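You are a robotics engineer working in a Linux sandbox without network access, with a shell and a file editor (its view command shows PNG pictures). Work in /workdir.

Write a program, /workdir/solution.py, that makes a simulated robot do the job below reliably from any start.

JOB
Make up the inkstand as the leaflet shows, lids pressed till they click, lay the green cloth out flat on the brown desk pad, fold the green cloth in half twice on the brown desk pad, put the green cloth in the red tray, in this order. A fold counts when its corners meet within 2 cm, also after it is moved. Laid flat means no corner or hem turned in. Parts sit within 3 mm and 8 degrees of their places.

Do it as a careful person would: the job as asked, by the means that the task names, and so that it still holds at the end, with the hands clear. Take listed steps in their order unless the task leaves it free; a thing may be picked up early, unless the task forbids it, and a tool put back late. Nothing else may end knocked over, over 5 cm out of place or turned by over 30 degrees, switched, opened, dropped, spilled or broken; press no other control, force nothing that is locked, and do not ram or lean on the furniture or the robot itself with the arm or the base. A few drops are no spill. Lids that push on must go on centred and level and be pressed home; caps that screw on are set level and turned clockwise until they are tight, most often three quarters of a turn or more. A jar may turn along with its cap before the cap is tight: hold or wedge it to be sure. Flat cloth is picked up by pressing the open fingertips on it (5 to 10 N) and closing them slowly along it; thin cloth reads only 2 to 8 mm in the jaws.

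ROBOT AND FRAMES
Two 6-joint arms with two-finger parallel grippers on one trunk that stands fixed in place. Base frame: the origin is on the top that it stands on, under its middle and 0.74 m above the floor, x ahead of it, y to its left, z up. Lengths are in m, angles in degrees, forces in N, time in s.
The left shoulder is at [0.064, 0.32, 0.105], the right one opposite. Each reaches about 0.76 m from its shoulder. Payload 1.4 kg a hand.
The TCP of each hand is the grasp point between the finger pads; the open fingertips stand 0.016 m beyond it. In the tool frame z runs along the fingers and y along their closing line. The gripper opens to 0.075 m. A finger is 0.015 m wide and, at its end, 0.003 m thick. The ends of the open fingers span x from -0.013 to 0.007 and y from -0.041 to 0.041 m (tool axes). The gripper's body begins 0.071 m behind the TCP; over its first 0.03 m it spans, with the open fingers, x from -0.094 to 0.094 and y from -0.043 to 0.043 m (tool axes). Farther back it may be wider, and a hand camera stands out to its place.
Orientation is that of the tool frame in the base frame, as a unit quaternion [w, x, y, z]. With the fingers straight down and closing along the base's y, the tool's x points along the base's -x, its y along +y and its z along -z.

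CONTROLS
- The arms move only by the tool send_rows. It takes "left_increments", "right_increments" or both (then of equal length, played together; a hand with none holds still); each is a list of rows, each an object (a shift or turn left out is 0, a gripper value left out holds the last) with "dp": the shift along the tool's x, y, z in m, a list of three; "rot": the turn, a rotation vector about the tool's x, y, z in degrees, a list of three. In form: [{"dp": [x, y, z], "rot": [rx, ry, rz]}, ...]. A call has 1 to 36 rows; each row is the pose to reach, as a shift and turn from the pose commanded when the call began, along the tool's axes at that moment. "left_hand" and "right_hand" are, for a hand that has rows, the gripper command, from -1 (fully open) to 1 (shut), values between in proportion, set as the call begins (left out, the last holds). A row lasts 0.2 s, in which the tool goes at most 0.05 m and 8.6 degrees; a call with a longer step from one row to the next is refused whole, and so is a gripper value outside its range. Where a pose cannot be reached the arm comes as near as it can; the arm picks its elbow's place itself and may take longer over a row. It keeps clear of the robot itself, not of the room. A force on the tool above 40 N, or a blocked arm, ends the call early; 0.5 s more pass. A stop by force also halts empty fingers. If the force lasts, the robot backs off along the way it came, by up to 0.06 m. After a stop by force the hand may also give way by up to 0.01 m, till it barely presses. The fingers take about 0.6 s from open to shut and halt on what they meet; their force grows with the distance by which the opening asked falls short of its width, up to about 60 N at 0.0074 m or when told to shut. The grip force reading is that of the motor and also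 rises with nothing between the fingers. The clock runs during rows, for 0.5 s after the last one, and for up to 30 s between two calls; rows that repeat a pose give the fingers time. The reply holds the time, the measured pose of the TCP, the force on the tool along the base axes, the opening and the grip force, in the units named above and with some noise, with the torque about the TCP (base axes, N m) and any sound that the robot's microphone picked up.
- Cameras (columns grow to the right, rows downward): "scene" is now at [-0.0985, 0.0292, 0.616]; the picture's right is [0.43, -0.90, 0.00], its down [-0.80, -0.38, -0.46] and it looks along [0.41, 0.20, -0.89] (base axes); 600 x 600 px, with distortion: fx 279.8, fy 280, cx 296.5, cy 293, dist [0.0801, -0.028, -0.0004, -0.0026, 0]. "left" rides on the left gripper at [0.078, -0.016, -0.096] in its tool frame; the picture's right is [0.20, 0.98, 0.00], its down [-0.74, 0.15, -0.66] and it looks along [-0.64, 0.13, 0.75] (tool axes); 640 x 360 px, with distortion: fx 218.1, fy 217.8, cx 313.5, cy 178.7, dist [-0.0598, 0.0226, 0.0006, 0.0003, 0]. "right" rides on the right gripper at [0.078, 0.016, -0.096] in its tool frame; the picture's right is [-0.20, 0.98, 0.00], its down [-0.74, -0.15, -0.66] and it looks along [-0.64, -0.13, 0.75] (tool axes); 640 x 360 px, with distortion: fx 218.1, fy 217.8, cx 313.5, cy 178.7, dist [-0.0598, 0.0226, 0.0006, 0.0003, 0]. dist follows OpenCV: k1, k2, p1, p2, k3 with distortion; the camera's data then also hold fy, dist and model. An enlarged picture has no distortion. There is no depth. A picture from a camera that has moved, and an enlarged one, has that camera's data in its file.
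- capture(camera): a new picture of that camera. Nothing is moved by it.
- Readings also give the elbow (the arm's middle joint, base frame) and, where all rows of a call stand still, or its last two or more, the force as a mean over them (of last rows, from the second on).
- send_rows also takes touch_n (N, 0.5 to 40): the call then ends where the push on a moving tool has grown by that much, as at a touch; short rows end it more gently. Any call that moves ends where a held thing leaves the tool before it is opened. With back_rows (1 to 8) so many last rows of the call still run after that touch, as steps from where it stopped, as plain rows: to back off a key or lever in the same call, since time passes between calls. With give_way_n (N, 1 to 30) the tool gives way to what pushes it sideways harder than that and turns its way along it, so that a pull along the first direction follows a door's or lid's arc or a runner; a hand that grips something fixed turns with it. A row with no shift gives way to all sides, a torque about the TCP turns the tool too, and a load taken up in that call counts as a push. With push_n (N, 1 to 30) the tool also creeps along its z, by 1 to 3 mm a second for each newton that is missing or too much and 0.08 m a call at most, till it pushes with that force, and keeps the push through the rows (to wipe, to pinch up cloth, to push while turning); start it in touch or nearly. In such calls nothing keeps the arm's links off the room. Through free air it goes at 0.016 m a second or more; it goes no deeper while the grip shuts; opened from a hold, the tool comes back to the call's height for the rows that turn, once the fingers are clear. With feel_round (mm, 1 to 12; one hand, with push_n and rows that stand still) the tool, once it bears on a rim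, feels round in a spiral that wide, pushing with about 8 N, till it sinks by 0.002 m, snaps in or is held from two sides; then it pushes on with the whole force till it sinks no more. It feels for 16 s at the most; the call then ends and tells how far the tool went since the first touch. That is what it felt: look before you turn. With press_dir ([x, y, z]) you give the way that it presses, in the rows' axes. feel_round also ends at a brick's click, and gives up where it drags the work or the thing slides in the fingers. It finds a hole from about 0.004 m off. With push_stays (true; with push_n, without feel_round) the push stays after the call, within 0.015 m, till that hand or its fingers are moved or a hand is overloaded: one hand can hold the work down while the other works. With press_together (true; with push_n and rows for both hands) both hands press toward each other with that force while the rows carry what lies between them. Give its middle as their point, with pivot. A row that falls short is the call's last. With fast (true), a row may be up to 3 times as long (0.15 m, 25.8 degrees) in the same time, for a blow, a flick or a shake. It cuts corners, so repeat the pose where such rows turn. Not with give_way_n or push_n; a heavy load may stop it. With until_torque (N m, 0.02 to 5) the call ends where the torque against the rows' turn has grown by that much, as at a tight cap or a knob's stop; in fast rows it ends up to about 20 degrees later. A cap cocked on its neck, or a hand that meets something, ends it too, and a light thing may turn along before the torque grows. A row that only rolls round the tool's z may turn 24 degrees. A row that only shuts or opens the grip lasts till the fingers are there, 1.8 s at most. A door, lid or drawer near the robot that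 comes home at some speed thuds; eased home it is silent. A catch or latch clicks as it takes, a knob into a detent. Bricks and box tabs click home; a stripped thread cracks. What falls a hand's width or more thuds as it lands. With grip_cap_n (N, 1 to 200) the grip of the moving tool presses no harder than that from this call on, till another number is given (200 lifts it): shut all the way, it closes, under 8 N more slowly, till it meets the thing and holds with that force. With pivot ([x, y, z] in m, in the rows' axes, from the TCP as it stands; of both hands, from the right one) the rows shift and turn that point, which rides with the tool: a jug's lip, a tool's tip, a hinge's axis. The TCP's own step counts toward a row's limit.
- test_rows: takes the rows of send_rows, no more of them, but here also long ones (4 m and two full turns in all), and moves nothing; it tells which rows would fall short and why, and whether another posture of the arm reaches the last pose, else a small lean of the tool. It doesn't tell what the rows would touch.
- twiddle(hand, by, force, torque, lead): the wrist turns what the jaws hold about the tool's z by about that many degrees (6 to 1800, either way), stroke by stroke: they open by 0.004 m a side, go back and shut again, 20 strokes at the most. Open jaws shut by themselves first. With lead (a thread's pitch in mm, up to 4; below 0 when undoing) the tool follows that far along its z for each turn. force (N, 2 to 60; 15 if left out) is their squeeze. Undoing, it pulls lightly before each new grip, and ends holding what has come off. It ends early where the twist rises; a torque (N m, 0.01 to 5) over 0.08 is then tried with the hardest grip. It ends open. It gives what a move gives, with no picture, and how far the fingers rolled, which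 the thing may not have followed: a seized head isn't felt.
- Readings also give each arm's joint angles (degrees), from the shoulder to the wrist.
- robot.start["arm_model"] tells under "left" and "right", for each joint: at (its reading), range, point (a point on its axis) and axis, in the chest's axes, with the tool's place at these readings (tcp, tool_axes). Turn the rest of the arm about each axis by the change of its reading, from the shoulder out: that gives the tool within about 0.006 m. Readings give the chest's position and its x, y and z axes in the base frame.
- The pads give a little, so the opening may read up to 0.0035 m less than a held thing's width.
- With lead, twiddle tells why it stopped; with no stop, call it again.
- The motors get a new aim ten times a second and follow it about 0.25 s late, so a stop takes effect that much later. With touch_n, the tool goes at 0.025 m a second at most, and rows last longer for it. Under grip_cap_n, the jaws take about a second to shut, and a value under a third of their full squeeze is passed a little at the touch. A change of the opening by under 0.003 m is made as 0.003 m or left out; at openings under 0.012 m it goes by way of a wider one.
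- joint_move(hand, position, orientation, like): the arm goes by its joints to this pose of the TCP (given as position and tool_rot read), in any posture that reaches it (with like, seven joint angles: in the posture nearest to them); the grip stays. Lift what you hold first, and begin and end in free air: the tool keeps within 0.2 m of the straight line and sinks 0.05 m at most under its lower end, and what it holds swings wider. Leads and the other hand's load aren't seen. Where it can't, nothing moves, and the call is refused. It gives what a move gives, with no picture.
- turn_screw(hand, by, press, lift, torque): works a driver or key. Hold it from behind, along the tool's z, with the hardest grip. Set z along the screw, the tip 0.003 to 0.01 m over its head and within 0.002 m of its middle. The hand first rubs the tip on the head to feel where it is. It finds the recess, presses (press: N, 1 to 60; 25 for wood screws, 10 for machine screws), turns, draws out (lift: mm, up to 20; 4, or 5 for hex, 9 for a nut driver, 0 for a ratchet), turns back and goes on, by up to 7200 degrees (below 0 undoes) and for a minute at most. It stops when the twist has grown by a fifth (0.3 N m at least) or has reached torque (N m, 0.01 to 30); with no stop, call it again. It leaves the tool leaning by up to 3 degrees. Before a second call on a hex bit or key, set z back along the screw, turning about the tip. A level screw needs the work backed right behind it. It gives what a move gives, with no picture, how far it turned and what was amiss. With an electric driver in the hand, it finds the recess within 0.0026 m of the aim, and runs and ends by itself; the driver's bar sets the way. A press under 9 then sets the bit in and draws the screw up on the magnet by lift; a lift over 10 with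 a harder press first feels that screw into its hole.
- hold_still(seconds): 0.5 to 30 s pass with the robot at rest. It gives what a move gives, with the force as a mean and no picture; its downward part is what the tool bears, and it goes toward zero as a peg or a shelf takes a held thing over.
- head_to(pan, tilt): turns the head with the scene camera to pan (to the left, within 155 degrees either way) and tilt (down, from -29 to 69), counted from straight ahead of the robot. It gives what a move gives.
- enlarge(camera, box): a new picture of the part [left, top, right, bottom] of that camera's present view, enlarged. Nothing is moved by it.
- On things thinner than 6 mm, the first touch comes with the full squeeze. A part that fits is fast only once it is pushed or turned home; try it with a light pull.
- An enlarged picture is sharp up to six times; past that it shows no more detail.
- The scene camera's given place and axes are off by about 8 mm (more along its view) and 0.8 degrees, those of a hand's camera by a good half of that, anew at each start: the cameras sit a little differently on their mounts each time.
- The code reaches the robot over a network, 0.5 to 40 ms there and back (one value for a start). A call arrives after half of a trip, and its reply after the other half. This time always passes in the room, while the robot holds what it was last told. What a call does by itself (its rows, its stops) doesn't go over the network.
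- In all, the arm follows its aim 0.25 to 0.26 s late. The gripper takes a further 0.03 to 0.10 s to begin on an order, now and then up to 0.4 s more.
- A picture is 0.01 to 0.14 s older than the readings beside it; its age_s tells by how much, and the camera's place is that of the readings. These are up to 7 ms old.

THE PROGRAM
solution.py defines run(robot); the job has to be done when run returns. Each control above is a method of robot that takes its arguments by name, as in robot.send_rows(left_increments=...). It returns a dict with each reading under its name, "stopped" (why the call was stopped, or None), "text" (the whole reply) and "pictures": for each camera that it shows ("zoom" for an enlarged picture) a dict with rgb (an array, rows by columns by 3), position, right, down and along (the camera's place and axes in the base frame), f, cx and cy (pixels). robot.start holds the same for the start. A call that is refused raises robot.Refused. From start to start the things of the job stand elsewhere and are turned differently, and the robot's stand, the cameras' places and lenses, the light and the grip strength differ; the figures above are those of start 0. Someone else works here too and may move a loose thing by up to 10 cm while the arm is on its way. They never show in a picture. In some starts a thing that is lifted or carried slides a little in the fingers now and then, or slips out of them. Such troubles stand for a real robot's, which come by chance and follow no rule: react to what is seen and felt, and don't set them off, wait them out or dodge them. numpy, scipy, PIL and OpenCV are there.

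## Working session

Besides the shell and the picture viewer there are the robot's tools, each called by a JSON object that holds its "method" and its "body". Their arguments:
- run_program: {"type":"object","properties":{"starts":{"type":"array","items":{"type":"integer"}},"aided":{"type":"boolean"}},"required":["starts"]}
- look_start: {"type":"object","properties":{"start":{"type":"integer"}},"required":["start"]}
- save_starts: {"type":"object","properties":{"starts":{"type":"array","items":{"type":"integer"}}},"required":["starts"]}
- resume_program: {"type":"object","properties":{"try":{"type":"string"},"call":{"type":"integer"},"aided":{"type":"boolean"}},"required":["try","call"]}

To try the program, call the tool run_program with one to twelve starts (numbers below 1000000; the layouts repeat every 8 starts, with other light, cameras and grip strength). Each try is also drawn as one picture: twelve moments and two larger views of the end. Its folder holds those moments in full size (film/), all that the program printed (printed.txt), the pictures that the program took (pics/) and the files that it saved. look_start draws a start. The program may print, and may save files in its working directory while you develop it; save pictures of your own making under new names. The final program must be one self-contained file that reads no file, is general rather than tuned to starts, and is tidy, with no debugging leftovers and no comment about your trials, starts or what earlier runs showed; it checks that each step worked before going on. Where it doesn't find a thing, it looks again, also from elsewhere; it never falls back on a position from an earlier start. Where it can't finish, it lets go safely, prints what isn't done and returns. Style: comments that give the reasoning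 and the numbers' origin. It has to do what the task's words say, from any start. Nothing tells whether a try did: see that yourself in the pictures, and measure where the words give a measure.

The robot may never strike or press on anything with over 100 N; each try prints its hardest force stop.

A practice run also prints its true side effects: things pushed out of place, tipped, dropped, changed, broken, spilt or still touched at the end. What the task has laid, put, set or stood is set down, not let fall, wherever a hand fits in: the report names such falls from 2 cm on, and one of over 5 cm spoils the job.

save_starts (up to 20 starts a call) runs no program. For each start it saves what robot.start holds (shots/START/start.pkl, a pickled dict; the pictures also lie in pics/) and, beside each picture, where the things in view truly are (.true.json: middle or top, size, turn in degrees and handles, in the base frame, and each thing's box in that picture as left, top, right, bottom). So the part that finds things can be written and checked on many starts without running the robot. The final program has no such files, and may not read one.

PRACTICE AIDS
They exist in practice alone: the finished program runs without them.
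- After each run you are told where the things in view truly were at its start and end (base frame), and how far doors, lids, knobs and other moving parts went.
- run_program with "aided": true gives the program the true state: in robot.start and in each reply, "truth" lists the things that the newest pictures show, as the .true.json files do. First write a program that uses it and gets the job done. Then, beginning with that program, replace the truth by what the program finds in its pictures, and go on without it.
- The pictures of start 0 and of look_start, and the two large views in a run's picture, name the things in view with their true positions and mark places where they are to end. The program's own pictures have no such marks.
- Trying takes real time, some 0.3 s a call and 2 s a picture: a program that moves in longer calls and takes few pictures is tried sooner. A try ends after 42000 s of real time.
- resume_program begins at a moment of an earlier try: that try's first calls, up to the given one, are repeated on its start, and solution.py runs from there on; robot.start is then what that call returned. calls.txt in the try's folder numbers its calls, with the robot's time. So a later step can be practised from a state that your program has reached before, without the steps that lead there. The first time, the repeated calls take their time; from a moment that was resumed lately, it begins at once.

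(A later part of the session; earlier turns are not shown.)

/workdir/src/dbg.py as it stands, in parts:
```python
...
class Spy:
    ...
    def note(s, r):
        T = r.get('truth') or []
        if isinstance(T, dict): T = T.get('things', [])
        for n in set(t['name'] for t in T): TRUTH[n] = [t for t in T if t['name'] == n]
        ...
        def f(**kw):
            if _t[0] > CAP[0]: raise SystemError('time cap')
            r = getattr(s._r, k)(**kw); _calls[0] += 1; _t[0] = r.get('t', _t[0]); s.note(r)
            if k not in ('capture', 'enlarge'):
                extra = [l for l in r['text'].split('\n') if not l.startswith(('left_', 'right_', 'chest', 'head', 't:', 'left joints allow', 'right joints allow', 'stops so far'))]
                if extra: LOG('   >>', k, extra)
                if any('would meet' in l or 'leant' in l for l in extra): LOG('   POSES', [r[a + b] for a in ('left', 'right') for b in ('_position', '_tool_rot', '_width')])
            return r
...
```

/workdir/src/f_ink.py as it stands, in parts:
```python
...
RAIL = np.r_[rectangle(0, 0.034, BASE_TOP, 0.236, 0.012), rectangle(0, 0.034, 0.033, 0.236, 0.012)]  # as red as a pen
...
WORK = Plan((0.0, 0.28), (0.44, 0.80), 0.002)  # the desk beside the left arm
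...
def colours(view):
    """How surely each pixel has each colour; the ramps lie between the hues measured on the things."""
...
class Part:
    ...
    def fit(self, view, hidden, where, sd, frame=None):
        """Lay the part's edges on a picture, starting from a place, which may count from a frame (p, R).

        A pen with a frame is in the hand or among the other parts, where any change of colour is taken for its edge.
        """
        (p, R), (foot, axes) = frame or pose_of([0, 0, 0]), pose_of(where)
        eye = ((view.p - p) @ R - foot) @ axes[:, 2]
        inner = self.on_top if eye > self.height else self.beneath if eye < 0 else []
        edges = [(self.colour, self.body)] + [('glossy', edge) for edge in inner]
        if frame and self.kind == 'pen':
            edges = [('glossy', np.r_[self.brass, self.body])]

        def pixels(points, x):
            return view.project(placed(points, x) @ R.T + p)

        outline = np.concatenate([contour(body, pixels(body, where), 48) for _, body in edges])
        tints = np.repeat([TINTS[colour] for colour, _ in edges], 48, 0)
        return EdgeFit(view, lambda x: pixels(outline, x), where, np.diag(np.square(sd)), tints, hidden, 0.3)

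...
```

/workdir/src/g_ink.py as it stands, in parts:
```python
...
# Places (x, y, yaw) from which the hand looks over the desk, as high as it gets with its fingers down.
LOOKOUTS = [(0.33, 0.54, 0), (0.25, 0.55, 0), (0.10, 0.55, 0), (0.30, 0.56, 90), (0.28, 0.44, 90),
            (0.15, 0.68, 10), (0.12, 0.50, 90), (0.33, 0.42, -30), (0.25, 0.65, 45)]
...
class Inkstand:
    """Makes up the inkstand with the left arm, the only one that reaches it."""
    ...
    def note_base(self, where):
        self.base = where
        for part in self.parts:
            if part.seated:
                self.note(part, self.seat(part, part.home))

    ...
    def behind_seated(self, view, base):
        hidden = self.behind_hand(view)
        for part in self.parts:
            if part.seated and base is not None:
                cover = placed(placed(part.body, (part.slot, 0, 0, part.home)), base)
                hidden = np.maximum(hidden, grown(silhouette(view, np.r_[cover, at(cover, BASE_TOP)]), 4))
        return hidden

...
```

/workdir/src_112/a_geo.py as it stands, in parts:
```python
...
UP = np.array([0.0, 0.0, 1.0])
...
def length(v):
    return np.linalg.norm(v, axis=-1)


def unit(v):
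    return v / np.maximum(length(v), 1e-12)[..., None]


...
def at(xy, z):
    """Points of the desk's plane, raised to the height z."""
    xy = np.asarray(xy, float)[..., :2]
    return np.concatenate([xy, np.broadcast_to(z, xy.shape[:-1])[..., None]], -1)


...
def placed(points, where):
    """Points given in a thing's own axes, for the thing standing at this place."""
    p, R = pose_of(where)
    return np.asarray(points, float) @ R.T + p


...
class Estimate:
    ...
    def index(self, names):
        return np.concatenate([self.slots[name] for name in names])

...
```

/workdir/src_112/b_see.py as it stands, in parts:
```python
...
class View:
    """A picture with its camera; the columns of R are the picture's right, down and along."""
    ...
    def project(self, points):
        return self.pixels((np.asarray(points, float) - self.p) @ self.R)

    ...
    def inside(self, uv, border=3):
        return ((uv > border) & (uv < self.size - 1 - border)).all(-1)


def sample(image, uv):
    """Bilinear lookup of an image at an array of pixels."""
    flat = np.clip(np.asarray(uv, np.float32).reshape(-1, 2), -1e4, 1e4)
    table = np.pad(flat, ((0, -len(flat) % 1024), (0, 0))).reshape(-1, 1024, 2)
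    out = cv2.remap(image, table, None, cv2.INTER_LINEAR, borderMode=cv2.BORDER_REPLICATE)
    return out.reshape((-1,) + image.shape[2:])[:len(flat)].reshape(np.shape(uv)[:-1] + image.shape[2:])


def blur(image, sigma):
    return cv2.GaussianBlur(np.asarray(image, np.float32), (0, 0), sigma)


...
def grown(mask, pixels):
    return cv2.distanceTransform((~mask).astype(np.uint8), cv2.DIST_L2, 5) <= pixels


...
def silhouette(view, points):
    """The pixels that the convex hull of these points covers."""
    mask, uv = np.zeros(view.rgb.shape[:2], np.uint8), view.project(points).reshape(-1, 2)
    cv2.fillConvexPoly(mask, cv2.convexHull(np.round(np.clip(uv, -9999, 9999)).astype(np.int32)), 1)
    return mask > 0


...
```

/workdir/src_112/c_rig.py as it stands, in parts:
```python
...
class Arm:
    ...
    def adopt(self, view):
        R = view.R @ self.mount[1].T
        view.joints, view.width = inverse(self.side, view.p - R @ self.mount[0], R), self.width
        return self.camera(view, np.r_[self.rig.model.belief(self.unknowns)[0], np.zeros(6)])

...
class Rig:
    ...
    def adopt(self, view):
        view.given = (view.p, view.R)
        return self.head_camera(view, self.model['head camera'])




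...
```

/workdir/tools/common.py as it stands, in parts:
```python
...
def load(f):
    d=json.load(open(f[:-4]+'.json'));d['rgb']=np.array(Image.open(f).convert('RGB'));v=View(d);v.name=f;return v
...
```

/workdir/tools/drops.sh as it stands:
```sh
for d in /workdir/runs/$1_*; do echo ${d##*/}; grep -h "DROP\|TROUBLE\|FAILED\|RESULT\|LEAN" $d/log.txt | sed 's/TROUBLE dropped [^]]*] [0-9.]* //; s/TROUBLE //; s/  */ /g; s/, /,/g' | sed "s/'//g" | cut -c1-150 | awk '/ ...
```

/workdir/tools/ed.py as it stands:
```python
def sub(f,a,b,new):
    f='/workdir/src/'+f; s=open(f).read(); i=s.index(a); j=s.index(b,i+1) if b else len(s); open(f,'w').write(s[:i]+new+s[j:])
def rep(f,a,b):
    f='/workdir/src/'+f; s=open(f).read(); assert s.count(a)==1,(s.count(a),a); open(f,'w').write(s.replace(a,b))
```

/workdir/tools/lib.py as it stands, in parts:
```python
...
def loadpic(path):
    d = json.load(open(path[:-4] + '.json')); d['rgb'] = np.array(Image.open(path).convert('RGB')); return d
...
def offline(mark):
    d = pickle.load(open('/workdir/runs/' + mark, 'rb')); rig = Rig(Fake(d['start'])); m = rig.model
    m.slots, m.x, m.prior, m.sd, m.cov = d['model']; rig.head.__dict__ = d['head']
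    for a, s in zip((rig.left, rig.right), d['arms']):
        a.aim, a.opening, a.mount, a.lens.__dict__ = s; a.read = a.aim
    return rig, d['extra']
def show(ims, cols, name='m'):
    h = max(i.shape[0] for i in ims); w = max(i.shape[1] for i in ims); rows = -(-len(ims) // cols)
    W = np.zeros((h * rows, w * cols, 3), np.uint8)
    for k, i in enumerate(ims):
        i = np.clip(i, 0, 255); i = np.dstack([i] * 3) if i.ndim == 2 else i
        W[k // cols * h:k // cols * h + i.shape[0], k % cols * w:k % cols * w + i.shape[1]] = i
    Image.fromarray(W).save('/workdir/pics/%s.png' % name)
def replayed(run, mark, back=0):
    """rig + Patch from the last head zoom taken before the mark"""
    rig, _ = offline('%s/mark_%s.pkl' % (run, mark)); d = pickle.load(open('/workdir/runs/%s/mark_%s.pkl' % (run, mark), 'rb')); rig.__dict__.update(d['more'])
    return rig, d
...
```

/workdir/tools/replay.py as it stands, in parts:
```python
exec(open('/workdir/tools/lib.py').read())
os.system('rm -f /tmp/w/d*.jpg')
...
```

View /workdir/pics/m.png

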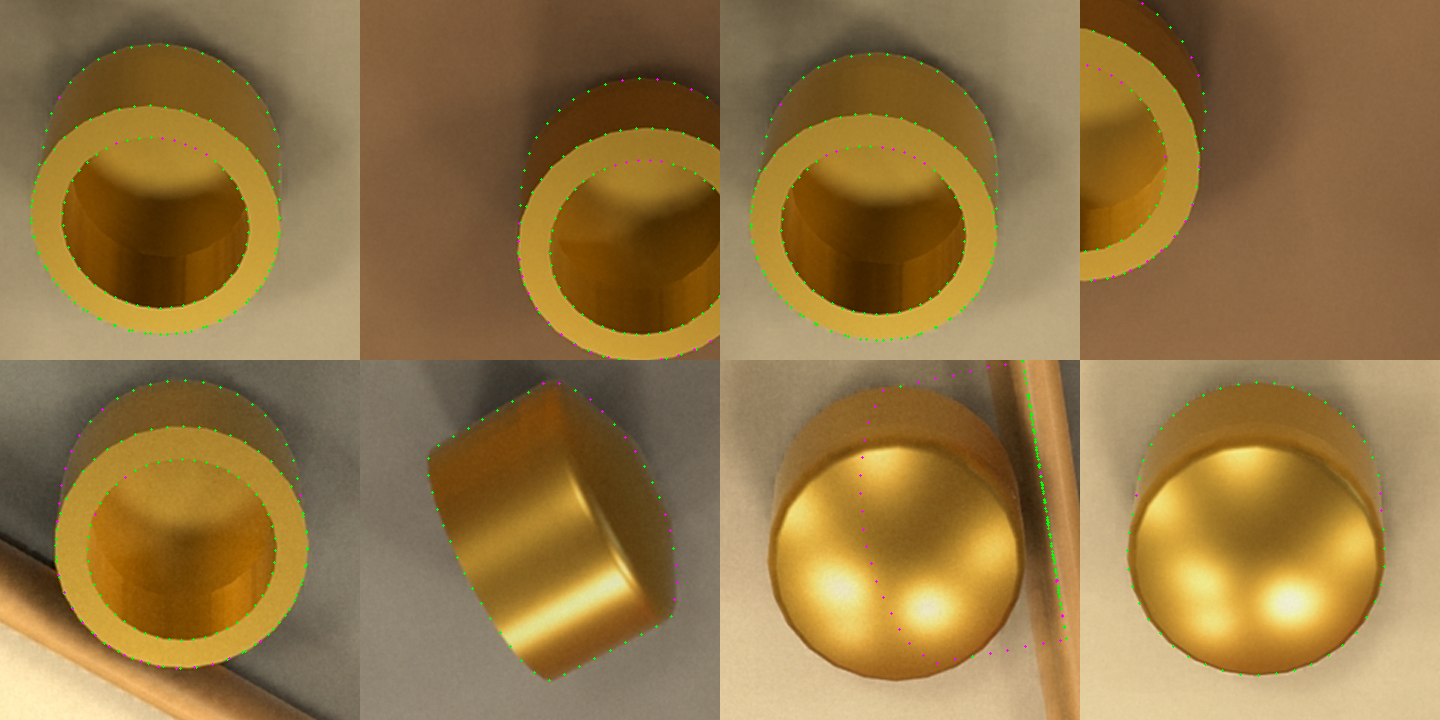

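```bash
cd /workdir && python3 - <<'E'
exec(open('tools/ed.py').read())
rep('f_ink.py', '''        eye = ((view.p - p) @ R - foot) @ axes[:, 2]
        inner = self.on_top if eye > self.height else self.beneath if eye < 0 else []
''', '''        eye = ((view.p - p) @ R - foot) @ axes  # an end counts as seen from 10 degrees off its plane
        inner = self.on_top if unit(eye - self.height * UP)[2] > 0.17 else self.beneath if unit(eye)[2] < -0.17 else []
''')
E
cat > /tmp/mk.py <<'E'
exec(open('/workdir/tools/lib.py').read())
import ast
out=[]
for run in sorted(glob.glob('/workdir/runs/113_*')):
    L=open(run+'/log.txt').read().split('\n'); pics=sorted(glob.glob(run+'/pics/*_left.png'),key=lambda f:int(f.split('/')[-1].split('_')[0]))
    th=lambda f:np.asarray(Image.open(f).convert('L').resize((32,18),Image.BOX),float).ravel()
    T=np.array([th(f) for f in pics]); sv=sorted(glob.glob(run+'/d*_survey.jpg')); k=0; mark=None; cur=[]; last=0
    for i,l in enumerate(L):
        if 'MARK' in l: mark=l.split()[-1]
        if 'DROP' in l: name=' '.join(l.split()[3:5]); fresh=True
        if '] survey' in l:
            if '(0.33, 0.54, 0)' in l: cur=[]
            j=last+int(length(T[last:]-th(sv[k])).argmin()); cur.append(pics[j]); k+=1
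            if len(cur)==9 and fresh:
                fresh=False; rig,ex=offline(run.split('/')[-1]+'/mark_%s.pkl'%mark); I=Inkstand(rig)
                for p,(w,s,st) in zip(I.parts,ex['ink'][0]): p.seated,p.stood=s,st; I.note(p,w)
                I.note_base(ex['ink'][1]); rig.left.width=0.075
                vs=[rig.left.adopt(View(loadpic(f))) for f in cur]; tr=ast.literal_eval(l[l.index(') [')+2:])
                hs=[]
                for v in vs:
                    h=np.maximum(I.behind_seated(v,I.base),silhouette(v,placed(RAIL,I.base)))
                    for p in I.parts:
                        if p.where is not None and not p.seated: h=np.maximum(h,grown(silhouette(v,placed(p.body,p.where)),4))
                    hs.append(h>0); v.rgb=v.rgb.astype(np.uint8)
                out.append((run[-2:],name,[v.__dict__ for v in vs],hs,tr)); print(run[-2:],name,tr)
pickle.dump(out,open('/tmp/fallen.pkl','wb'))
E
python3 /tmp/mk.py
cat > /tmp/fs.py <<'E'
exec(open('/workdir/tools/lib.py').read())
ims=[]
for run,name,vs,hs,tr in pickle.load(open('/tmp/fallen.pkl','rb')):
    if 'socket' not in name: continue
    maps=[]
    for vd,h in zip(vs,hs):
        v=View.__new__(View); v.__dict__=vd; v.rgb=v.rgb.astype(np.float32)
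        c=colours(v); blue=np.log(blur(v.rgb[...,2],0.8)+10)
        g=np.clip((blue-ndimage.grey_opening(blue,size=15)-0.2)/0.2,0,1)*c['steel']*(1-h)
        uv=v.project(at(WORK.xy,0.02)); seen=v.inside(uv)*(1-sample(h.astype(np.float32),uv))
        maps.append((blur(sample(g.astype(np.float32),uv)*seen,3),seen))
        if len(maps)==2: ims.append(cv2.resize(v.rgb*0.6+g[...,None]*[0,255,0],(464,261)))
    m=sum(a for a,b in maps)/(sum(b for a,b in maps)+1.5); ims.append(cv2.resize(m/m.max()*255,(308,261)))
    cs=[]
    for k in range(3):
        s=WORK.xy[np.unravel_index(m.argmax(),m.shape)]; cs.append((s.round(3).tolist(),round(float(m.max()),2))); m[length(WORK.xy-s)<0.03]=0
    print(run,tr[-1],cs)
show(ims,4)
E
python3 /tmp/fs.py
```

```text
86 steel socket [([0.109, 0.756, 0.029], 0), ([0.174, 0.599, 0.01], 91)]
86 red pen [([0.348, 0.46, 0.066], 5), ([0.249, 0.569, 0.017], 83)]
87 gold lid [([0.388, 0.23, 0.01], 180), ([0.264, 0.55, 0.015], 0)]
87 red pen [([0.336, 0.45, 0.066], 0), ([0.345, 0.576, 0.011], 90)]
87 blue pen [([0.336, 0.45, 0.066], 0), ([0.348, 0.176, 0.006], 90)]
88 steel socket [([0.105, 0.636, 0.029], 0), ([0.202, 0.465, 0.01], 91)]
89 gold lid [([0.116, 0.606, 0.056], 0), ([0.373, 0.207, 0.01], 180)]
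89 steel socket [([0.119, 0.657, 0.029], 0), ([0.257, 0.521, 0.015], 91)]
90 steel socket [([0.107, 0.647, 0.029], 0), ([0.144, 0.481, 0.041], 0)]
91 gold lid [([0.349, 0.581, 0.015], 0), ([0.355, 0.168, 0.01], 180)]
91 red pen [([0.344, 0.481, 0.066], 0), ([0.15, 0.562, 0.006], 90)]
86 ([0.174, 0.599, 0.01], 91) [([0.066, 0.578], 0.53), ([0.104, 0.55], 0.46), ([0.122, 0.632], 0.44)]
88 ([0.202, 0.465, 0.01], 91) [([0.086, 0.57], 0.55), ([0.406, 0.664], 0.47), ([0.412, 0.51], 0.46)]
89 ([0.257, 0.521, 0.015], 91) [([0.074, 0.574], 0.55), ([0.13, 0.626], 0.41), ([0.396, 0.514], 0.4)]
90 ([0.144, 0.481, 0.041], 0) [([0.078, 0.574], 0.45), ([0.398, 0.656], 0.45), ([0.396, 0.494], 0.4)]
```

```bash
cd /workdir && wc -l src/*.py && cat tools/final.py && python3 tools/final.py /tmp/tidy.py
```

```text
   251 src/a_geo.py
   286 src/b_see.py
   379 src/c_rig.py
   198 src/d_cal.py
   112 src/dbg.py
     0 src/exp.py
   186 src/f_ink.py
   529 src/g_ink.py
   176 src/m_cloth.py
   283 src/n_cloth.py
   388 src/p_fold.py
  2788 total
"""Build the tidy solution from src/: drop every statement that only serves debugging."""
import ast, glob, re, sys, builtins
src = ''.join(open(f).read() for f in sorted(glob.glob('/workdir/src/[a-y]_*.py')))
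src = re.sub(r"PATCH\(rig, '\w+'(?:, z=([^)]*))?\)", lambda m: 'Patch(rig%s)' % (', ' + m.group(1) if m.group(1) else ''), src)
src = src.replace('Rig(Spy(robot))', 'Rig(robot)').replace('def main(robot)', 'def run(robot)')
src = re.sub(r"^ *(rig|arm)\.look\(\); (CLOTH|LOG).*\n", '', src, flags=re.M)
src = re.sub(r"^.*# DEBUG\n", '', src, flags=re.M)
dbg = ast.parse(open('/workdir/src/dbg.py').read())
NAMES = {n.name for n in dbg.body if isinstance(n, (ast.FunctionDef, ast.ClassDef))} - {'run'}
NAMES |= {t.id for n in dbg.body if isinstance(n, ast.Assign) for t in n.targets if isinstance(t, ast.Name)} | {'f0', 'f1', 'ims', 'SQ'}
def mentions(n):
    return any((isinstance(m, ast.Name) and m.id in NAMES) or (isinstance(m, ast.Attribute) and m.attr in NAMES) for m in ast.walk(n))
def is_debug(n):
    if isinstance(n, (ast.If, ast.For)):
        return all(map(is_debug, n.body + n.orelse))
    return isinstance(n, (ast.Expr, ast.Assign, ast.AugAssign)) and mentions(n)
while True:
    lines = src.split('\n'); tree = ast.parse(src)
    hit = next((n for n in ast.walk(tree) if isinstance(n, ast.stmt) and is_debug(n)), None)
    if hit is None: break
    a, b = hit.lineno - 1, hit.end_lineno - 1
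    head, tail = lines[a].encode()[:hit.col_offset].decode(), lines[b].encode()[hit.end_col_offset:].decode()
    if head.rstrip().endswith(';'): new = [head.rstrip()[:-1] + tail]
    elif tail.lstrip().startswith(';'): new = [head + tail.lstrip()[1:].lstrip()]
    elif head.strip() in ('', 'else:'): new = []
    else: raise SystemExit('cannot strip line %d: %s' % (a, lines[a]))
    src = '\n'.join(lines[:a] + new + lines[b + 1:])
src = src.replace('for c, left, right in sorted', 'for _, left, right in sorted')
tree = ast.parse(src); lines = src.split('\n')
for h in ast.walk(tree):
    if isinstance(h, ast.ExceptHandler) and h.name and not any(isinstance(m, ast.Name) and m.id == h.name for m in ast.walk(h)):
        lines[h.lineno - 1] = lines[h.lineno - 1].replace(' as %s:' % h.name, ':')
src = re.sub(r'\n{4,}', '\n\n\n', '\n'.join(l.rstrip() for l in lines)).strip('\n') + '\n'
out = sys.argv[1] if len(sys.argv) > 1 else '/workdir/solution.py'
open(out, 'w').write(src)
# checks: undefined and unused names, long lines, semicolons
import symtable
top = symtable.symtable(src, 'solution', 'exec'); defined = {s.get_name() for s in top.get_symbols() if s.is_assigned() or s.is_imported() or s.is_namespace()}
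used = set()
def walk(t):
    free = set()
    for c in t.get_children(): free |= walk(c)
    for s in t.get_symbols():
        if s.is_referenced() and (s.is_global() or t is top):
            used.add(s.get_name())
            if s.get_name() not in defined and not hasattr(builtins, s.get_name()): print('UNDEFINED', s.get_name(), t.get_name())
    return free | {s.get_name() for s in t.get_symbols() if s.is_free()}
walk(top)
for f in ast.walk(ast.parse(src)):
    if isinstance(f, ast.FunctionDef):
        names = [m for m in ast.walk(f) if isinstance(m, ast.Name)]
        un = ({m.id for m in names if isinstance(m.ctx, ast.Store)} | {a.arg for a in f.args.args}) - {m.id for m in names if isinstance(m.ctx, ast.Load)} - {'_', 'self'}
        if un: print('unused local', f.name, un)
print('unused globals', sorted(defined - used - {'run'}))
tree = ast.parse(src); attrs = {m.attr for m in ast.walk(tree) if isinstance(m, ast.Attribute) and isinstance(m.ctx, ast.Load)}
print('unused methods', [f.name for c in tree.body if isinstance(c, ast.ClassDef) for f in c.body if isinstance(f, ast.FunctionDef) and f.name not in attrs and not f.name.startswith('__')])
print('unused attributes', sorted({m.attr for m in ast.walk(tree) if isinstance(m, ast.Attribute) and isinstance(m.ctx, ast.Store)} - attrs))
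L = src.split('\n'); print(len(L), 'lines;', sum(len(l) > 130 for l in L), 'over 130; longest', max(map(len, L)))
for i, l in enumerate(L):
    if re.search(r';', l.split('#')[0]) and '"""' not in l and re.search(r'\); |\]; ', l): print('semicolon', i + 1, l.strip()[:100])
unused globals []
unused methods ['on_level', 'swing']
unused attributes ['force', 'tool']
2632 lines; 8 over 130; longest 136
semicolon 2002 wishes gives each arm's (point, R); the turns are kept small and near to those before.
```

```bash
cd /workdir && cat src/g_ink.py
```

```text
# ----------------------------------------------------- inkstand: assembly

# Places (x, y, yaw) from which the hand looks over the desk, as high as it gets with its fingers down.
LOOKOUTS = [(0.33, 0.54, 0), (0.25, 0.55, 0), (0.10, 0.55, 0), (0.30, 0.56, 90), (0.28, 0.44, 90),
            (0.15, 0.68, 10), (0.12, 0.50, 90), (0.33, 0.42, -30), (0.25, 0.65, 45)]
LOOKOUT_HEIGHT = 0.17
PITCH_RANGE = (-33, 45)  # beyond these pitches the gripper's body is lower than its fingertips


def leaflet_parts():
    """The parts in the leaflet's order. With the rail behind, it has blue on the left and red on the right."""
    wells = [Part('inkwell', 'red', 0.048), Part('inkwell', 'blue', -0.048)]
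    sockets = [Part('socket', 'steel', 0.098), Part('socket', 'steel', -0.098)]
    lids = [Part('lid', 'gold', well.slot, well) for well in wells]
    pens = [Part('pen', colour, socket.slot, socket) for colour, socket in zip(('red', 'blue'), sockets)]
    return wells + lids + sockets + [Part('shaker', 'copper', 0.0)] + pens


def gripping(spot, yaw, pitch, rise=0.0):
    """The hand's pose on a part, with the lower corners of its fingers at the height of this spot."""
    R = down(yaw, pitch)
    low = min((R @ [x, 0, TIP])[2] for x in (HEEL, TOE))
    return at(spot - R @ [-0.001, 0, 0.008], spot[2] - low + rise), R


class Inkstand:
    """Makes up the inkstand with the left arm, the only one that reaches it."""

    def __init__(self, rig):
        self.rig, self.arm, self.parts = rig, rig.left, leaflet_parts()
        self.base = self.carried = None

    def note(self, part, where):
        part.where = where
        self.rig.obstacles.pop(part, None)
        if where is not None:
            self.rig.obstacles[part] = part.balls(where)

    def note_base(self, where):
        self.base = where
        for part in self.parts:
            if part.seated:
                self.note(part, self.seat(part, part.home))

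    def seat(self, part, z):
        return np.r_[placed([part.slot, 0, 0], self.base)[:2], self.base[2], z, 0, 0]

    def over_base(self, spot, margin):
        offset = at(spot[:2] - self.base[:2], 0) @ rot('z', self.base[2])
        return (np.abs(offset[:2]) < np.divide(BASE_SIZE, 2) + margin).all()

    def bulk(self):
        """Points around the carried part, in the tool's axes."""
        part = self.carried
        return np.r_[at(part.body, 0), part.body, [[0, 0, part.height]]] @ self.held[1].T + self.held[0]

    def behind_hand(self, view):
        hidden = self.arm.fingers_in(view)
        if self.carried:
            hidden = np.maximum(hidden, grown(silhouette(self.arm.from_tool(view), self.bulk()), 4))
        return hidden

    def behind_seated(self, view, base):
        hidden = self.behind_hand(view)
        for part in self.parts:
            if part.seated and base is not None:
                cover = placed(placed(part.body, (part.slot, 0, 0, part.home)), base)
                hidden = np.maximum(hidden, grown(silhouette(view, np.r_[cover, at(cover, BASE_TOP)]), 4))
        return hidden

    def fit_base(self, view, where, sd):
        hidden = self.behind_seated(view, where)
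        return EdgeFit(view, lambda x: view.project(placed(BASE_OUTLINE, x)), np.r_[where[:3], 0, 0, 0],
                       np.diag(np.square([sd, sd, sd * 400, 0.0007, 0.25, 0.25])), PALE_WOOD, hidden, 0.25)

    def sight_base(self, view):
        where = locate(view, BASE_OUTLINE, BASE_TOP, PALE_WOOD, 0.25, WORK, np.arange(0, 360, 2.0))[0]
        fit = max((self.fit_base(view, where + [0, 0, flip], 0.002) for flip in (0, 180)), key=lambda fit: fit.count)
        DEBUG_FIT('base', fit)
        if fit.count > 80 and fit.share > 0.75:
            self.note_base(fit.x)

    def sight_parts(self, view, name):
        """Note where the loose parts of this name stand; returns those that the picture shows."""
        loose, seen = [part for part in self.parts if part.name == name and not part.seated], []
        for fit in loose[0].sightings(view, self.behind_seated(view, self.base)):
            if loose and not (self.base is not None and self.over_base(fit.x, 0.008)):
                part = min(loose, key=lambda part: 0.015 if part.where is None else length(part.where[:2] - fit.x[:2]))
                self.note(part, fit.x)
                part.stood = fit.x
                loose.remove(part)
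                seen.append(part)
        return seen

    def survey(self, wanted=()):
        """Look around until the base and the wanted parts are found standing; returns the views."""
        views = []
        for lookout in LOOKOUTS:
            missing = sorted({part.name for part in wanted if part.where is None})
            if not missing and self.base is not None:
                break
            self.arm.go(*self.arm.raised((at(lookout, 0.0), down(lookout[2])), LOOKOUT_HEIGHT),
                        opening=None if self.carried else FULL_OPENING)
            views.append(self.arm.look())
            if self.base is None:
                self.sight_base(views[-1])
            for name in missing:
                self.sight_parts(views[-1], name)
            if len(wanted) == 1: SAVE('survey', views[-1].rgb); LOG('survey', lookout, TRUE(wanted[0]))
        if self.base is None:
            raise Trouble('the base is not to be found')
        return views

    def comfort(self, part, spot, yaw, pitch):
        """The room that the open hand has on a part and just above, less a little for twisting and leaning."""
        arm, obstacles = self.arm, self.rig.obstacles
        touched = {key: obstacles.pop(key) for key in (part, part.host) if key in obstacles}
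        ease = min(arm.ease(gripping(spot, yaw, pitch, rise), None, part.width + 0.016) for rise in (0, 0.025, 0.05))
        obstacles.update(touched)
        return min(ease, 1.5) - (wrap(yaw - arm.outward(spot)) / 200) ** 2 - (pitch / 35) ** 2

    def best_yaw(self, part, spot, pitch):
        return max(self.arm.outward(spot) + np.arange(-130, 131, 10), key=lambda yaw: self.comfort(part, spot, yaw, pitch))

    def plan(self, part):
        """The hand's pitch and its yaws at the tray and at the base that leave the most room at both."""
        spots, options = [part.grasp_at(where) for where in (part.where, self.seat(part, part.home))], []
        for pitch in range(-15, 36, 5):
            if part.kind == 'inkwell':
                twist = wrap(self.base[2] - part.where[2], 90)
                pairs = [(yaw, yaw + twist) for yaw in part.where[2] + np.arange(0, 360, 90)]
            else:
                pairs = [[self.best_yaw(part, spot, pitch) for spot in spots]]
            options += [(min(self.comfort(part, *each, pitch) for each in zip(spots, yaws)), pitch, *yaws) for yaws in pairs]
        LOG('plan', part.name, np.round(max(options), 2))
        if max(options)[0] < -0.5:
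            raise Trouble('the hand cannot get at the %s' % part.name)
        return max(options)[1:]

    def shut_on(self, part, where, pose):
        """Grip a part that is at this place, with the hand in this pose."""
        arm = self.arm
        arm.grip(0.0, 6, grip_cap_n=58)
        self.note(part, None)
        LOG('picked', part.name, arm.width, ERR(part, where))
        if not -0.0045 < arm.width - part.width < 0.002:  # the pads give by up to 3.5 mm
            raise Trouble('the fingers have missed the %s' % part.name)
        # The fingers have set it parallel to their faces; its frame is taken with its x along them.
        (p, R), (foot, axes), yaw = arm.pose, pose_of(where), angles_of(pose[1])[0]
        self.origin = (foot, rot('z', yaw) @ rot('y', heading([axes[2, 2], axes[:2, 2] @ toward(yaw)])))
        self.carried, self.held = part, (R.T @ (foot - p) * [1, 0, 1], R.T @ self.origin[1])
        arm.load = carried(part.balls(), self.held)

    def seize(self, part, where, yaw, spot=None):
        """Come down on a part and grip it."""
        arm, pose = self.arm, gripping(part.grasp_at(where) if spot is None else spot, yaw, self.pitch)
        above = arm.line(pose[0] + 0.03 * UP, pose[1], 0.015)
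        arm.follow(above + arm.line(*pose, 0.005, above[-1]))
        self.shut_on(part, where, pose)

    def grasp(self, part, where, yaw, spot=None):
        self.seize(part, where, yaw, spot)
        self.rise()

    def rise(self):
        self.rig.travel({self.arm: [self.arm.raised(self.arm.goal, rise) for rise in (0.04, 0.072)]}, 0.015)

    def loosen(self, part):
        arm = self.arm
        self.carried, arm.load = None, arm.load[:0]
        for _ in range(3):
            with contextlib.suppress(Trouble):  # a stop by force halts the fingers as well
                return arm.follow([(arm.goal[0] + UP * 0.002, arm.goal[1])] * 4, part.width + 0.012, rest=0)

    def release(self, part):
        self.loosen(part)
        self.rise()

    def pick(self, part):
        """Fetch a loose part. It may have been moved meanwhile, so it is sighted again from just above."""
        arm = self.arm
        for swing in (0, 0, 35, -35, 0):  # from one side, another part may hide it
            views = self.survey([part])
            if part.stood is None:
                raise Trouble('the %s is not to be found' % part.name)
            if part.where is None or (part.upset and part.beneath):
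                self.recover(part, views)
                if self.carried:
                    return
            before, (self.pitch, yaw, self.yaw) = part.where, self.plan(part)
            above, aside = (arm.raised(gripping(part.grasp_at(before), yaw + by, self.pitch), 0.072) for by in (0, swing))
            arm.go(*(aside if arm.ease(aside) > 0.3 else above), opening=part.width + 0.016)
            view = arm.look()
            if part not in self.sight_parts(view, part.name):
                SAVE('unseen', view.rgb); LOG('unseen', TRUE(part))
                self.note(part, None)
            elif length(part.where[:2] - before[:2]) < 0.008:
                if swing:
                    arm.go(*above)
                return self.grasp(part, part.where, yaw + wrap(part.where[2] - before[2], 90))
        raise Trouble('the %s is not where it was seen' % part.name)

    def hover(self, part, where):
        """Bring the hand over a part in any pose; returns the yaw and the spot at which it has most room to grip."""
        arm, (foot, axes) = self.arm, pose_of(where)
        if abs(axes[2, 2]) > 0.7:
            spots, yaws = [foot + (part.grasp - part.height * (axes[2, 2] < 0)) * UP], range(0, 360, 20)
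        else:
            dip = min(0.009, part.width / 2) * UP  # so far the fingers reach below its axis
            spots = foot - dip + np.outer(np.arange(0.25 * part.height + 0.004, 0.75 * part.height, 0.01), axes[:, 2])
            yaws = heading(axes[:, 2]) + np.array([0, 180])
        if spots[0][2] < BASE_TOP - 0.008:
            self.rig.obstacles['base'] = carried(BASE_BALLS, pose_of(self.base)) - [0, 0, 0.02, 0]
        options = [(self.comfort(part, *each), *each) for each in itertools.product(spots, yaws, range(-20, 31, 10))]
        room, spot, yaw, self.pitch = max(options, key=lambda option: option[0])
        self.rig.obstacles.pop('base', None); LOG('hover', room, spot, yaw, self.pitch)
        if room < -0.5:
            raise Trouble('the hand cannot get at the %s' % part.name)
        arm.go(*arm.raised(gripping(spot, yaw, self.pitch), 0.072), opening=part.width + 0.016)
        return yaw, spot

    def close_view(self, points, border):
        p, R = self.arm.pose
        return self.arm.look((points - p) @ R, border)

    def recover(self, part, views):
        """Take up a part that has fallen, whichever way it has come to rest; a pen is stood in its hole again."""
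        arm, where = self.arm, part.where
        if where is None:
            where = part.find_fallen([(view, np.maximum(self.behind_seated(view, self.base),
                                                        silhouette(view, placed(RAIL, self.base)))) for view in views])
        if part.beneath:  # from afar, a short round part looks much the same in all poses
            self.hover(part, where)
            middle = placed([0, 0, part.height / 2], where)
            view = self.close_view(middle + 0.03 * AROUND, 0)
            floor = BASE_TOP if self.over_base(middle, 0) else TRAY_FLOOR / 2
            where = part.examine(view, self.behind_seated(view, self.base), at(middle, floor))
        if length(where[4:]) > 45:
            clearing = self.find_clearing()
            self.grasp(part, where, *self.hover(part, where))
            where = self.stand_up(part, clearing, length(where[4:]) > 135)
        self.note(part, where)
        if part.kind != 'pen':
            self.pitch, yaw, self.yaw = self.plan(part)
            arm.go(*arm.raised(gripping(part.grasp_at(where), yaw, self.pitch), 0.072), opening=part.width + 0.022)
            self.grasp(part, where, yaw)

    def find_clearing(self):
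        """A spot at the front of the pad where the hand can lean far to either side."""
        heap = Patch(self.rig)
        cells = CLOTH_PLAN.xy[heap.depth > 0.02][::150]
        self.rig.obstacles['heap'] = np.c_[at(cells, 0.02), np.full(len(cells), 0.025)]
        spots = placed([[0.165, y, 0] for y in (-0.02, -0.06, 0.02, -0.10)], self.rig.model['pad'])
        return max(spots, key=lambda spot: min(length(heap.middle - spot[:2]), 0.15))

    def stand_up(self, part, clearing, on_head):
        """Put the carried part on its foot again; returns its place.

        It is laid on the clearing, where the fingers shift round it to one end of their range of pitch. Leaning to
        the other end, they turn it by a quarter but for 12 degrees, which it makes up by itself when it is set down.
        """
        arm, r = self.arm, part.width / 2
        yaw, sense, lack = arm.outward(clearing) + 85, -1 if self.held[1][0, 2] > 0 else 1, 0
        first, last = PITCH_RANGE[::sense]
        # Its tilt, the heights of its foot and of the fingers, and how far they stay back, clear of the desk after the turn.
        stages = [(180, part.height, part.grasp, 0.003), (90, r, max(0.0, r - 0.01), max(0.016, 0.7 * part.height - r / 2))]
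        for tilt, height, low, back in stages[0 if on_head else 1:]:
            where = np.r_[clearing[:2] - sense * back * toward(yaw), yaw, height, tilt * sense * toward(yaw + 90)]
            foot, axes = pose_of(where)
            self.lower(foot + r / 5 * UP, axes @ rot('y', lack))
            self.loosen(part)
            pose, lack = gripping(at(clearing, low), yaw, first), 90 * sense + first - last
            arm.move(*pose, 0.005, free=False); HAND(arm, 'regrip')
            self.shut_on(part, where, pose)
            self.rise()
        if part.kind == 'pen':
            return self.stand_in_hole(part, first + 90 * sense)
        self.lower(at(clearing, r / 5), rot('z', yaw) @ rot('y', lack))
        where = np.r_[self.foot()[:2], yaw, 0, 0, 0]
        self.release(part); SAVE('stood', arm.look().rgb); LOG('stood', TRUE(part), ERR(part, where))
        return where

    def stand_in_hole(self, pen, pitch):
        """Stand a pen in the hole that it came from, whose mouth is 30 mm above the desk."""
        arm, hole = self.arm, placed([0, 0, 0.014], pen.stood)
        self.measure_held(pen, arm.look(self.bulk(), 8))
        self.yaw = self.best_yaw(pen, at(hole, 0.087), pitch)
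        arm.go(*arm.raised(self.bearing(pen, at(hole, 0)), 0.075))
        self.steer(pen, at([hole] * 3, [0.048, 0.042, 0.037]))
        press(arm, 4)
        arm.look(); LOG('in hole', self.foot(), hole, TRUE(pen))
        if self.foot()[2] > 0.02:
            self.feel_for_hole(pen, 6)
        if self.foot()[2] > 0.02:
            raise Trouble('the %s does not find its hole' % pen.name)
        self.release(pen)
        return pen.stood

    def holding(self, foot, axes):
        """The hand's pose that gives the carried part this pose."""
        R = axes @ self.held[1].T
        return foot - R @ self.held[0], R

    def bearing(self, part, foot):
        """The hand's pose that holds the part upright with its foot at this point."""
        yaw = self.base[2] + 90 * round((self.yaw - self.base[2]) / 90) if part.kind == 'inkwell' else self.yaw
        return self.holding(foot, rot('z', yaw))

    def lower(self, foot, axes):
        """Set the carried part down in this pose. An upright pen may meet the top of its block."""
        arm, pose = self.arm, self.holding(foot, axes)
        early = 0.035 if self.carried.kind == 'pen' and axes[2, 2] > 0.9 else 0.004
        arm.go(*arm.raised(pose, 0.07))
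        arm.move(pose[0] + early * UP, pose[1], 0.012)
        press(arm, 4)

    def foot(self):
        p, R = self.arm.pose
        return p + R @ self.held[0]

    def measure_held(self, part, view):
        """See how the part sits in the fingers. If it is not as it was gripped, it has slid along them."""
        local, hidden = self.arm.from_tool(view), self.arm.fingers_in(view, 0.001)
        fit, slid = (part.fit(local, hidden, np.zeros(6), sd, self.held) for sd in
                     ([0.0015, 0.0005, 0.5, 0.0015, 0.2, 0.3], [0.003, 0.0005, 0.5, 0.006, 0.2, 3.0]))
        LOG('held', (fit.x * [1000, 1000, 1, 1000, 1, 1]).round(1), '%.2f %.2f' % (fit.share, slid.share), fit.count, slid.count, ERR(part, np.r_[self.foot()[:2], 0, self.foot()[2]]))
        if slid.count > 1.3 * fit.count and slid.share > 0.6:
            fit = slid
            DEBUG_FIT('slid', fit); LOG('SLID', (fit.x * [1000, 1000, 1, 1000, 1, 1]).round(1))
        if fit.share > 0.5:
            shift, twist = pose_of(fit.x)
            self.held = (self.held[0] + self.held[1] @ shift, self.held[1] @ twist)
        else: DEBUG_FIT('badheld', fit)

    def come_over(self, part):
        """Carry the part to above its seat, making sure that the base is still there."""
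        arm = self.arm
        for _ in range(3):
            self.survey()
            arm.go(*arm.raised(self.bearing(part, at(self.seat(part, 0), 0)), 0.08))
            fit = self.fit_base(arm.look(), self.base, 0.002)
            if fit.count >= 20 and fit.share > 0.7:
                return self.note_base(fit.x)
            DEBUG_FIT('nobase', fit)
            self.base = None
        raise Trouble('the base is not where it was seen')

    def fit_host(self, part, view, hidden):
        return part.host.fit(view, hidden, self.seat(part, HOLE_FLOOR), [0.001, 0.001, 0.7, 0.0005, 0.2, 0.2])

    def take_aim(self, part):
        """Measure the held part and its seat in one picture, so that the arm's errors drop out."""
        (p, R), seat = self.arm.pose, self.seat(part, part.entry)
        view = self.close_view(np.r_[self.bulk() @ R.T + p, placed(rectangle(0, 0, 0, 0.05, 0.05), seat)], 4)
        self.measure_held(part, view)
        if part.host:
            fit = self.fit_host(part, view, self.behind_hand(view))
            entry = placed([0, 0, part.entry - HOLE_FLOOR], fit.x)
        else:
            fit = self.fit_base(view, self.base, 0.001)
            entry = placed([part.slot, 0, part.entry], fit.x)
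        if fit.share < 0.6: DEBUG_FIT('badseat', fit)
        return (entry if fit.share > 0.6 else pose_of(seat)[0]), view.p

    def steer(self, part, points):
        """Lead the part's foot through points, making up for what the joints' friction holds back."""
        extra = np.zeros(3)
        for point in points:
            self.arm.move(*self.bearing(part, point + extra), 0.004, free=False)
            extra[:2] += 0.8 * (point - self.foot())[:2]

    def feel_for_hole(self, part, millimetres):
        arm = self.arm
        try:
            push(arm, [arm.goal] * 7, 8, feel_round=millimetres)
        except Trouble:  # it also stops on finding the hole
            if arm.width < part.width / 2:
                raise
        press(arm, 8, 7)

    def insert(self, part):
        """Put the carried part into its seat; it counts as in when it has sunk by half of the way."""
        arm, early = self.arm, 0.0
        for _ in range(3):
            arm.move(*self.bearing(part, at(self.seat(part, 0), part.entry + 0.02)), 0.015)
            entry, eye = self.take_aim(part)
            # One picture leaves open how far off things are. Meeting the rim too early or late tells it.
            aim = entry + early * (eye - entry) / (eye - entry)[2]
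            self.steer(part, [aim + rise * UP for rise in (0.010, 0.005, 0.002)])
            press(arm, 8, 7)
            rim, enough = self.foot()[2], aim[2] - (part.entry - part.home) / 2
            LOG('  push', ((self.foot() - aim) * 1000).round(1))
            if rim > enough:
                arm.look(); LOG('  RIM', TRUE(part, True), 'yaw %.0f' % self.yaw)
                self.feel_for_hole(part, 4)
                LOG('  feel', ((self.foot() - aim) * 1000).round(1))
                enough = rim - (part.entry - part.home) / 2
            if self.foot()[2] < enough:
                return
            early = np.clip(rim - entry[2], -0.003, 0.008)
        raise Trouble('the %s does not go in' % part.name)

    def bear_down(self):
        """Press ever harder until a click is heard, and ease off again."""
        for force in (16, 23, 30, 30, 4):
            if force < 10 or not self.rig.clicked:
                with contextlib.suppress(Trouble):  # with the joints' friction, 30 N may read as the limit of 40
                    push(self.arm, [self.arm.goal] * 5, force)
                LOG('  bear', force, self.rig.clicked, self.arm.force)

    def click(self, part):
        """Press a lid home: first as it is held, and should the fingers slide, with their tips on its top."""
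        arm, top = self.arm, self.foot() + part.height * UP
        self.bear_down()
        self.release(part)
        if not self.rig.clicked:
            R = arm.lean(top, self.yaw)[1]
            arm.move(top + 0.01 * UP - R @ [(TOE + HEEL) / 2, 0, TIP], R, 0.012, opening=0.0)
            press(arm, 8)
            self.bear_down(); LOG('  top', self.rig.clicked, ((arm.tips - top) * 1000).round(1))
            self.rise()

    def straighten(self, pen):
        """A pen stands upright in its socket or leans on the rim by 3 to 5 degrees, its middle up to 4 mm aside."""
        for _ in range(3):
            seat = self.seat(pen, pen.home)
            view = self.close_view(placed(lathe((12, -6), (10, 122)), seat), 6)
            socket = self.fit_host(pen, view, grown(silhouette(view, placed(pen.body, seat)), 6).astype(np.float32))
            foot = placed([0, 0, pen.home - HOLE_FLOOR], socket.x)
            hidden = np.maximum(self.behind_hand(view), silhouette(view, placed(pen.host.body, socket.x)))
            fit = pen.fit(view, hidden, np.zeros(6), [0.0002, 0.0002, 1, 0.0002, 2.5, 2.5], (foot, np.eye(3)))
            LOG('LEAN', pen.colour, '%.1f share %.2f %.2f' % (length(fit.x[4:]), socket.share, fit.share), (np.degrees(pose_of(fit.x)[1][:, 2] @ rot('z', self.yaw)))[:2].round(1), TRUE(pen, True))
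            if length(fit.x[4:]) < 1.7 or min(socket.share, fit.share) < 0.45:
                return
            with contextlib.suppress(Trouble):
                self.seize(pen, fit.x + np.r_[foot[:2], 0, foot[2], 0, 0], self.yaw)
                self.steer(pen, [foot + 0.002 * UP, foot + 0.001 * UP, foot])
            self.release(pen)

    def sits(self, part, where):
        """Whether the part is seen standing here: then half of its outline or more is found, else under 0.3."""
        view = self.arm.look()
        fit = part.fit(view, self.arm.fingers_in(view), where, [0.0012, 0.0012, 1, 0.003, 1.5, 1.5])
        if fit.share < 0.5: DEBUG_FIT('after', fit)
        LOG('placed', part.name, 'share %.2f z %.4f' % (fit.share, fit.x[3]), fit.x[4:].round(), TRUE(part, True))
        return fit.share > 0.38

    def dropped_in(self, part):
        """Whether the part has slipped out of the fingers over its seat, and into it."""
        if self.arm.width > part.width / 2 or self.base is None or length((self.foot() - self.seat(part, 0)[:3])[:2]) > 0.03:
            return False
        self.release(part)
        return self.sits(part, self.seat(part, part.home))

    def place(self, part):
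        """Seat the carried part. A lid that has not clicked, or a part that stands askew, is taken up again."""
        for _ in range(3):
            try:
                self.come_over(part)
                self.rig.clicked = False
                self.insert(part)
            except Trouble:
                if not self.dropped_in(part):
                    raise
                self.grasp(part, self.seat(part, part.home), self.yaw)
                continue
            where = np.r_[self.foot()[:2], self.base[2], part.home, 0, 0]
            if part.kind == 'lid':
                self.click(part)
                part.seated = self.rig.clicked
            else:
                self.release(part)
                if part.kind == 'pen':
                    self.straighten(part)
                part.seated = self.sits(part, where)
            if part.seated:
                return self.note_base(self.base)
            self.grasp(part, where, self.yaw)
        raise Trouble('the %s does not sit right' % part.name)

    def back_off(self, part):
        """After a mishap, stand a part that is still held where it came from, and take the hand up."""
        arm = self.arm
        if self.carried and arm.width > part.width / 2:
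            if self.foot()[2] < 0.07:
                self.rise()
            self.lower(*self.origin)
        if arm.tips[2] < 0.09:
            self.release(part)
        self.carried, arm.load = None, arm.load[:0]

    def study_base(self):
        """Refine the arm's model where it matters most, from views (along, z, yaw, pitch) of the base's holes."""
        arm, model = self.arm, self.rig.model
        views = [(0.0, 0.09, -60, 0), (0.02, 0.08, 0, 0), (-0.01, 0.10, 50, 0), (0.08, 0.09, 0, 12)]
        for name in ('base', 'base again', 'base once more'):
            self.survey()
            model.add(name, self.base[:3], [0.005, 0.005, 1.5])
            poses = [(placed([along, 0, z], self.base), down(arm.outward(self.base) + yaw, pitch))
                     for along, z, yaw, pitch in views]
            if learn_from(arm, poses, name, BASE_OUTLINE, PALE_WOOD, 0.25, 0.8) >= 3:
                return self.note_base(np.r_[model[name], 0, 0, 0])
            self.base = None  # it has been moved meanwhile
        self.survey()

    def make_up(self):
        self.survey(self.parts)
        del self.rig.obstacles['parts tray']  # each part is now known by itself
        self.study_base()
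        for part in self.parts:
            for _ in range(6):
                try:
                    self.pick(part)
                    self.place(part)
                    break
                except MISHAPS as trouble:
                    SAVE('trouble', self.arm.look().rgb); MARK(self.rig, 'ink%d' % _calls[0], ink=([(p.where, p.seated) for p in self.parts], self.base))
                    LOG('TROUBLE', trouble, WHERE(trouble), self.arm.width, self.arm.tips, TRUE(part))
                    part.upset = True
                    with contextlib.suppress(Trouble):
                        self.back_off(part)
            else:
                raise Trouble('the %s is not in its place' % part.name)
        self.rig.obstacles.pop('heap', None)
        self.rig.obstacles['parts tray'] = beside_pad(self.rig, 0.04)
        self.rig.obstacles['base'] = carried(BASE_BALLS, pose_of(self.base))
        step_aside(self.rig)
```

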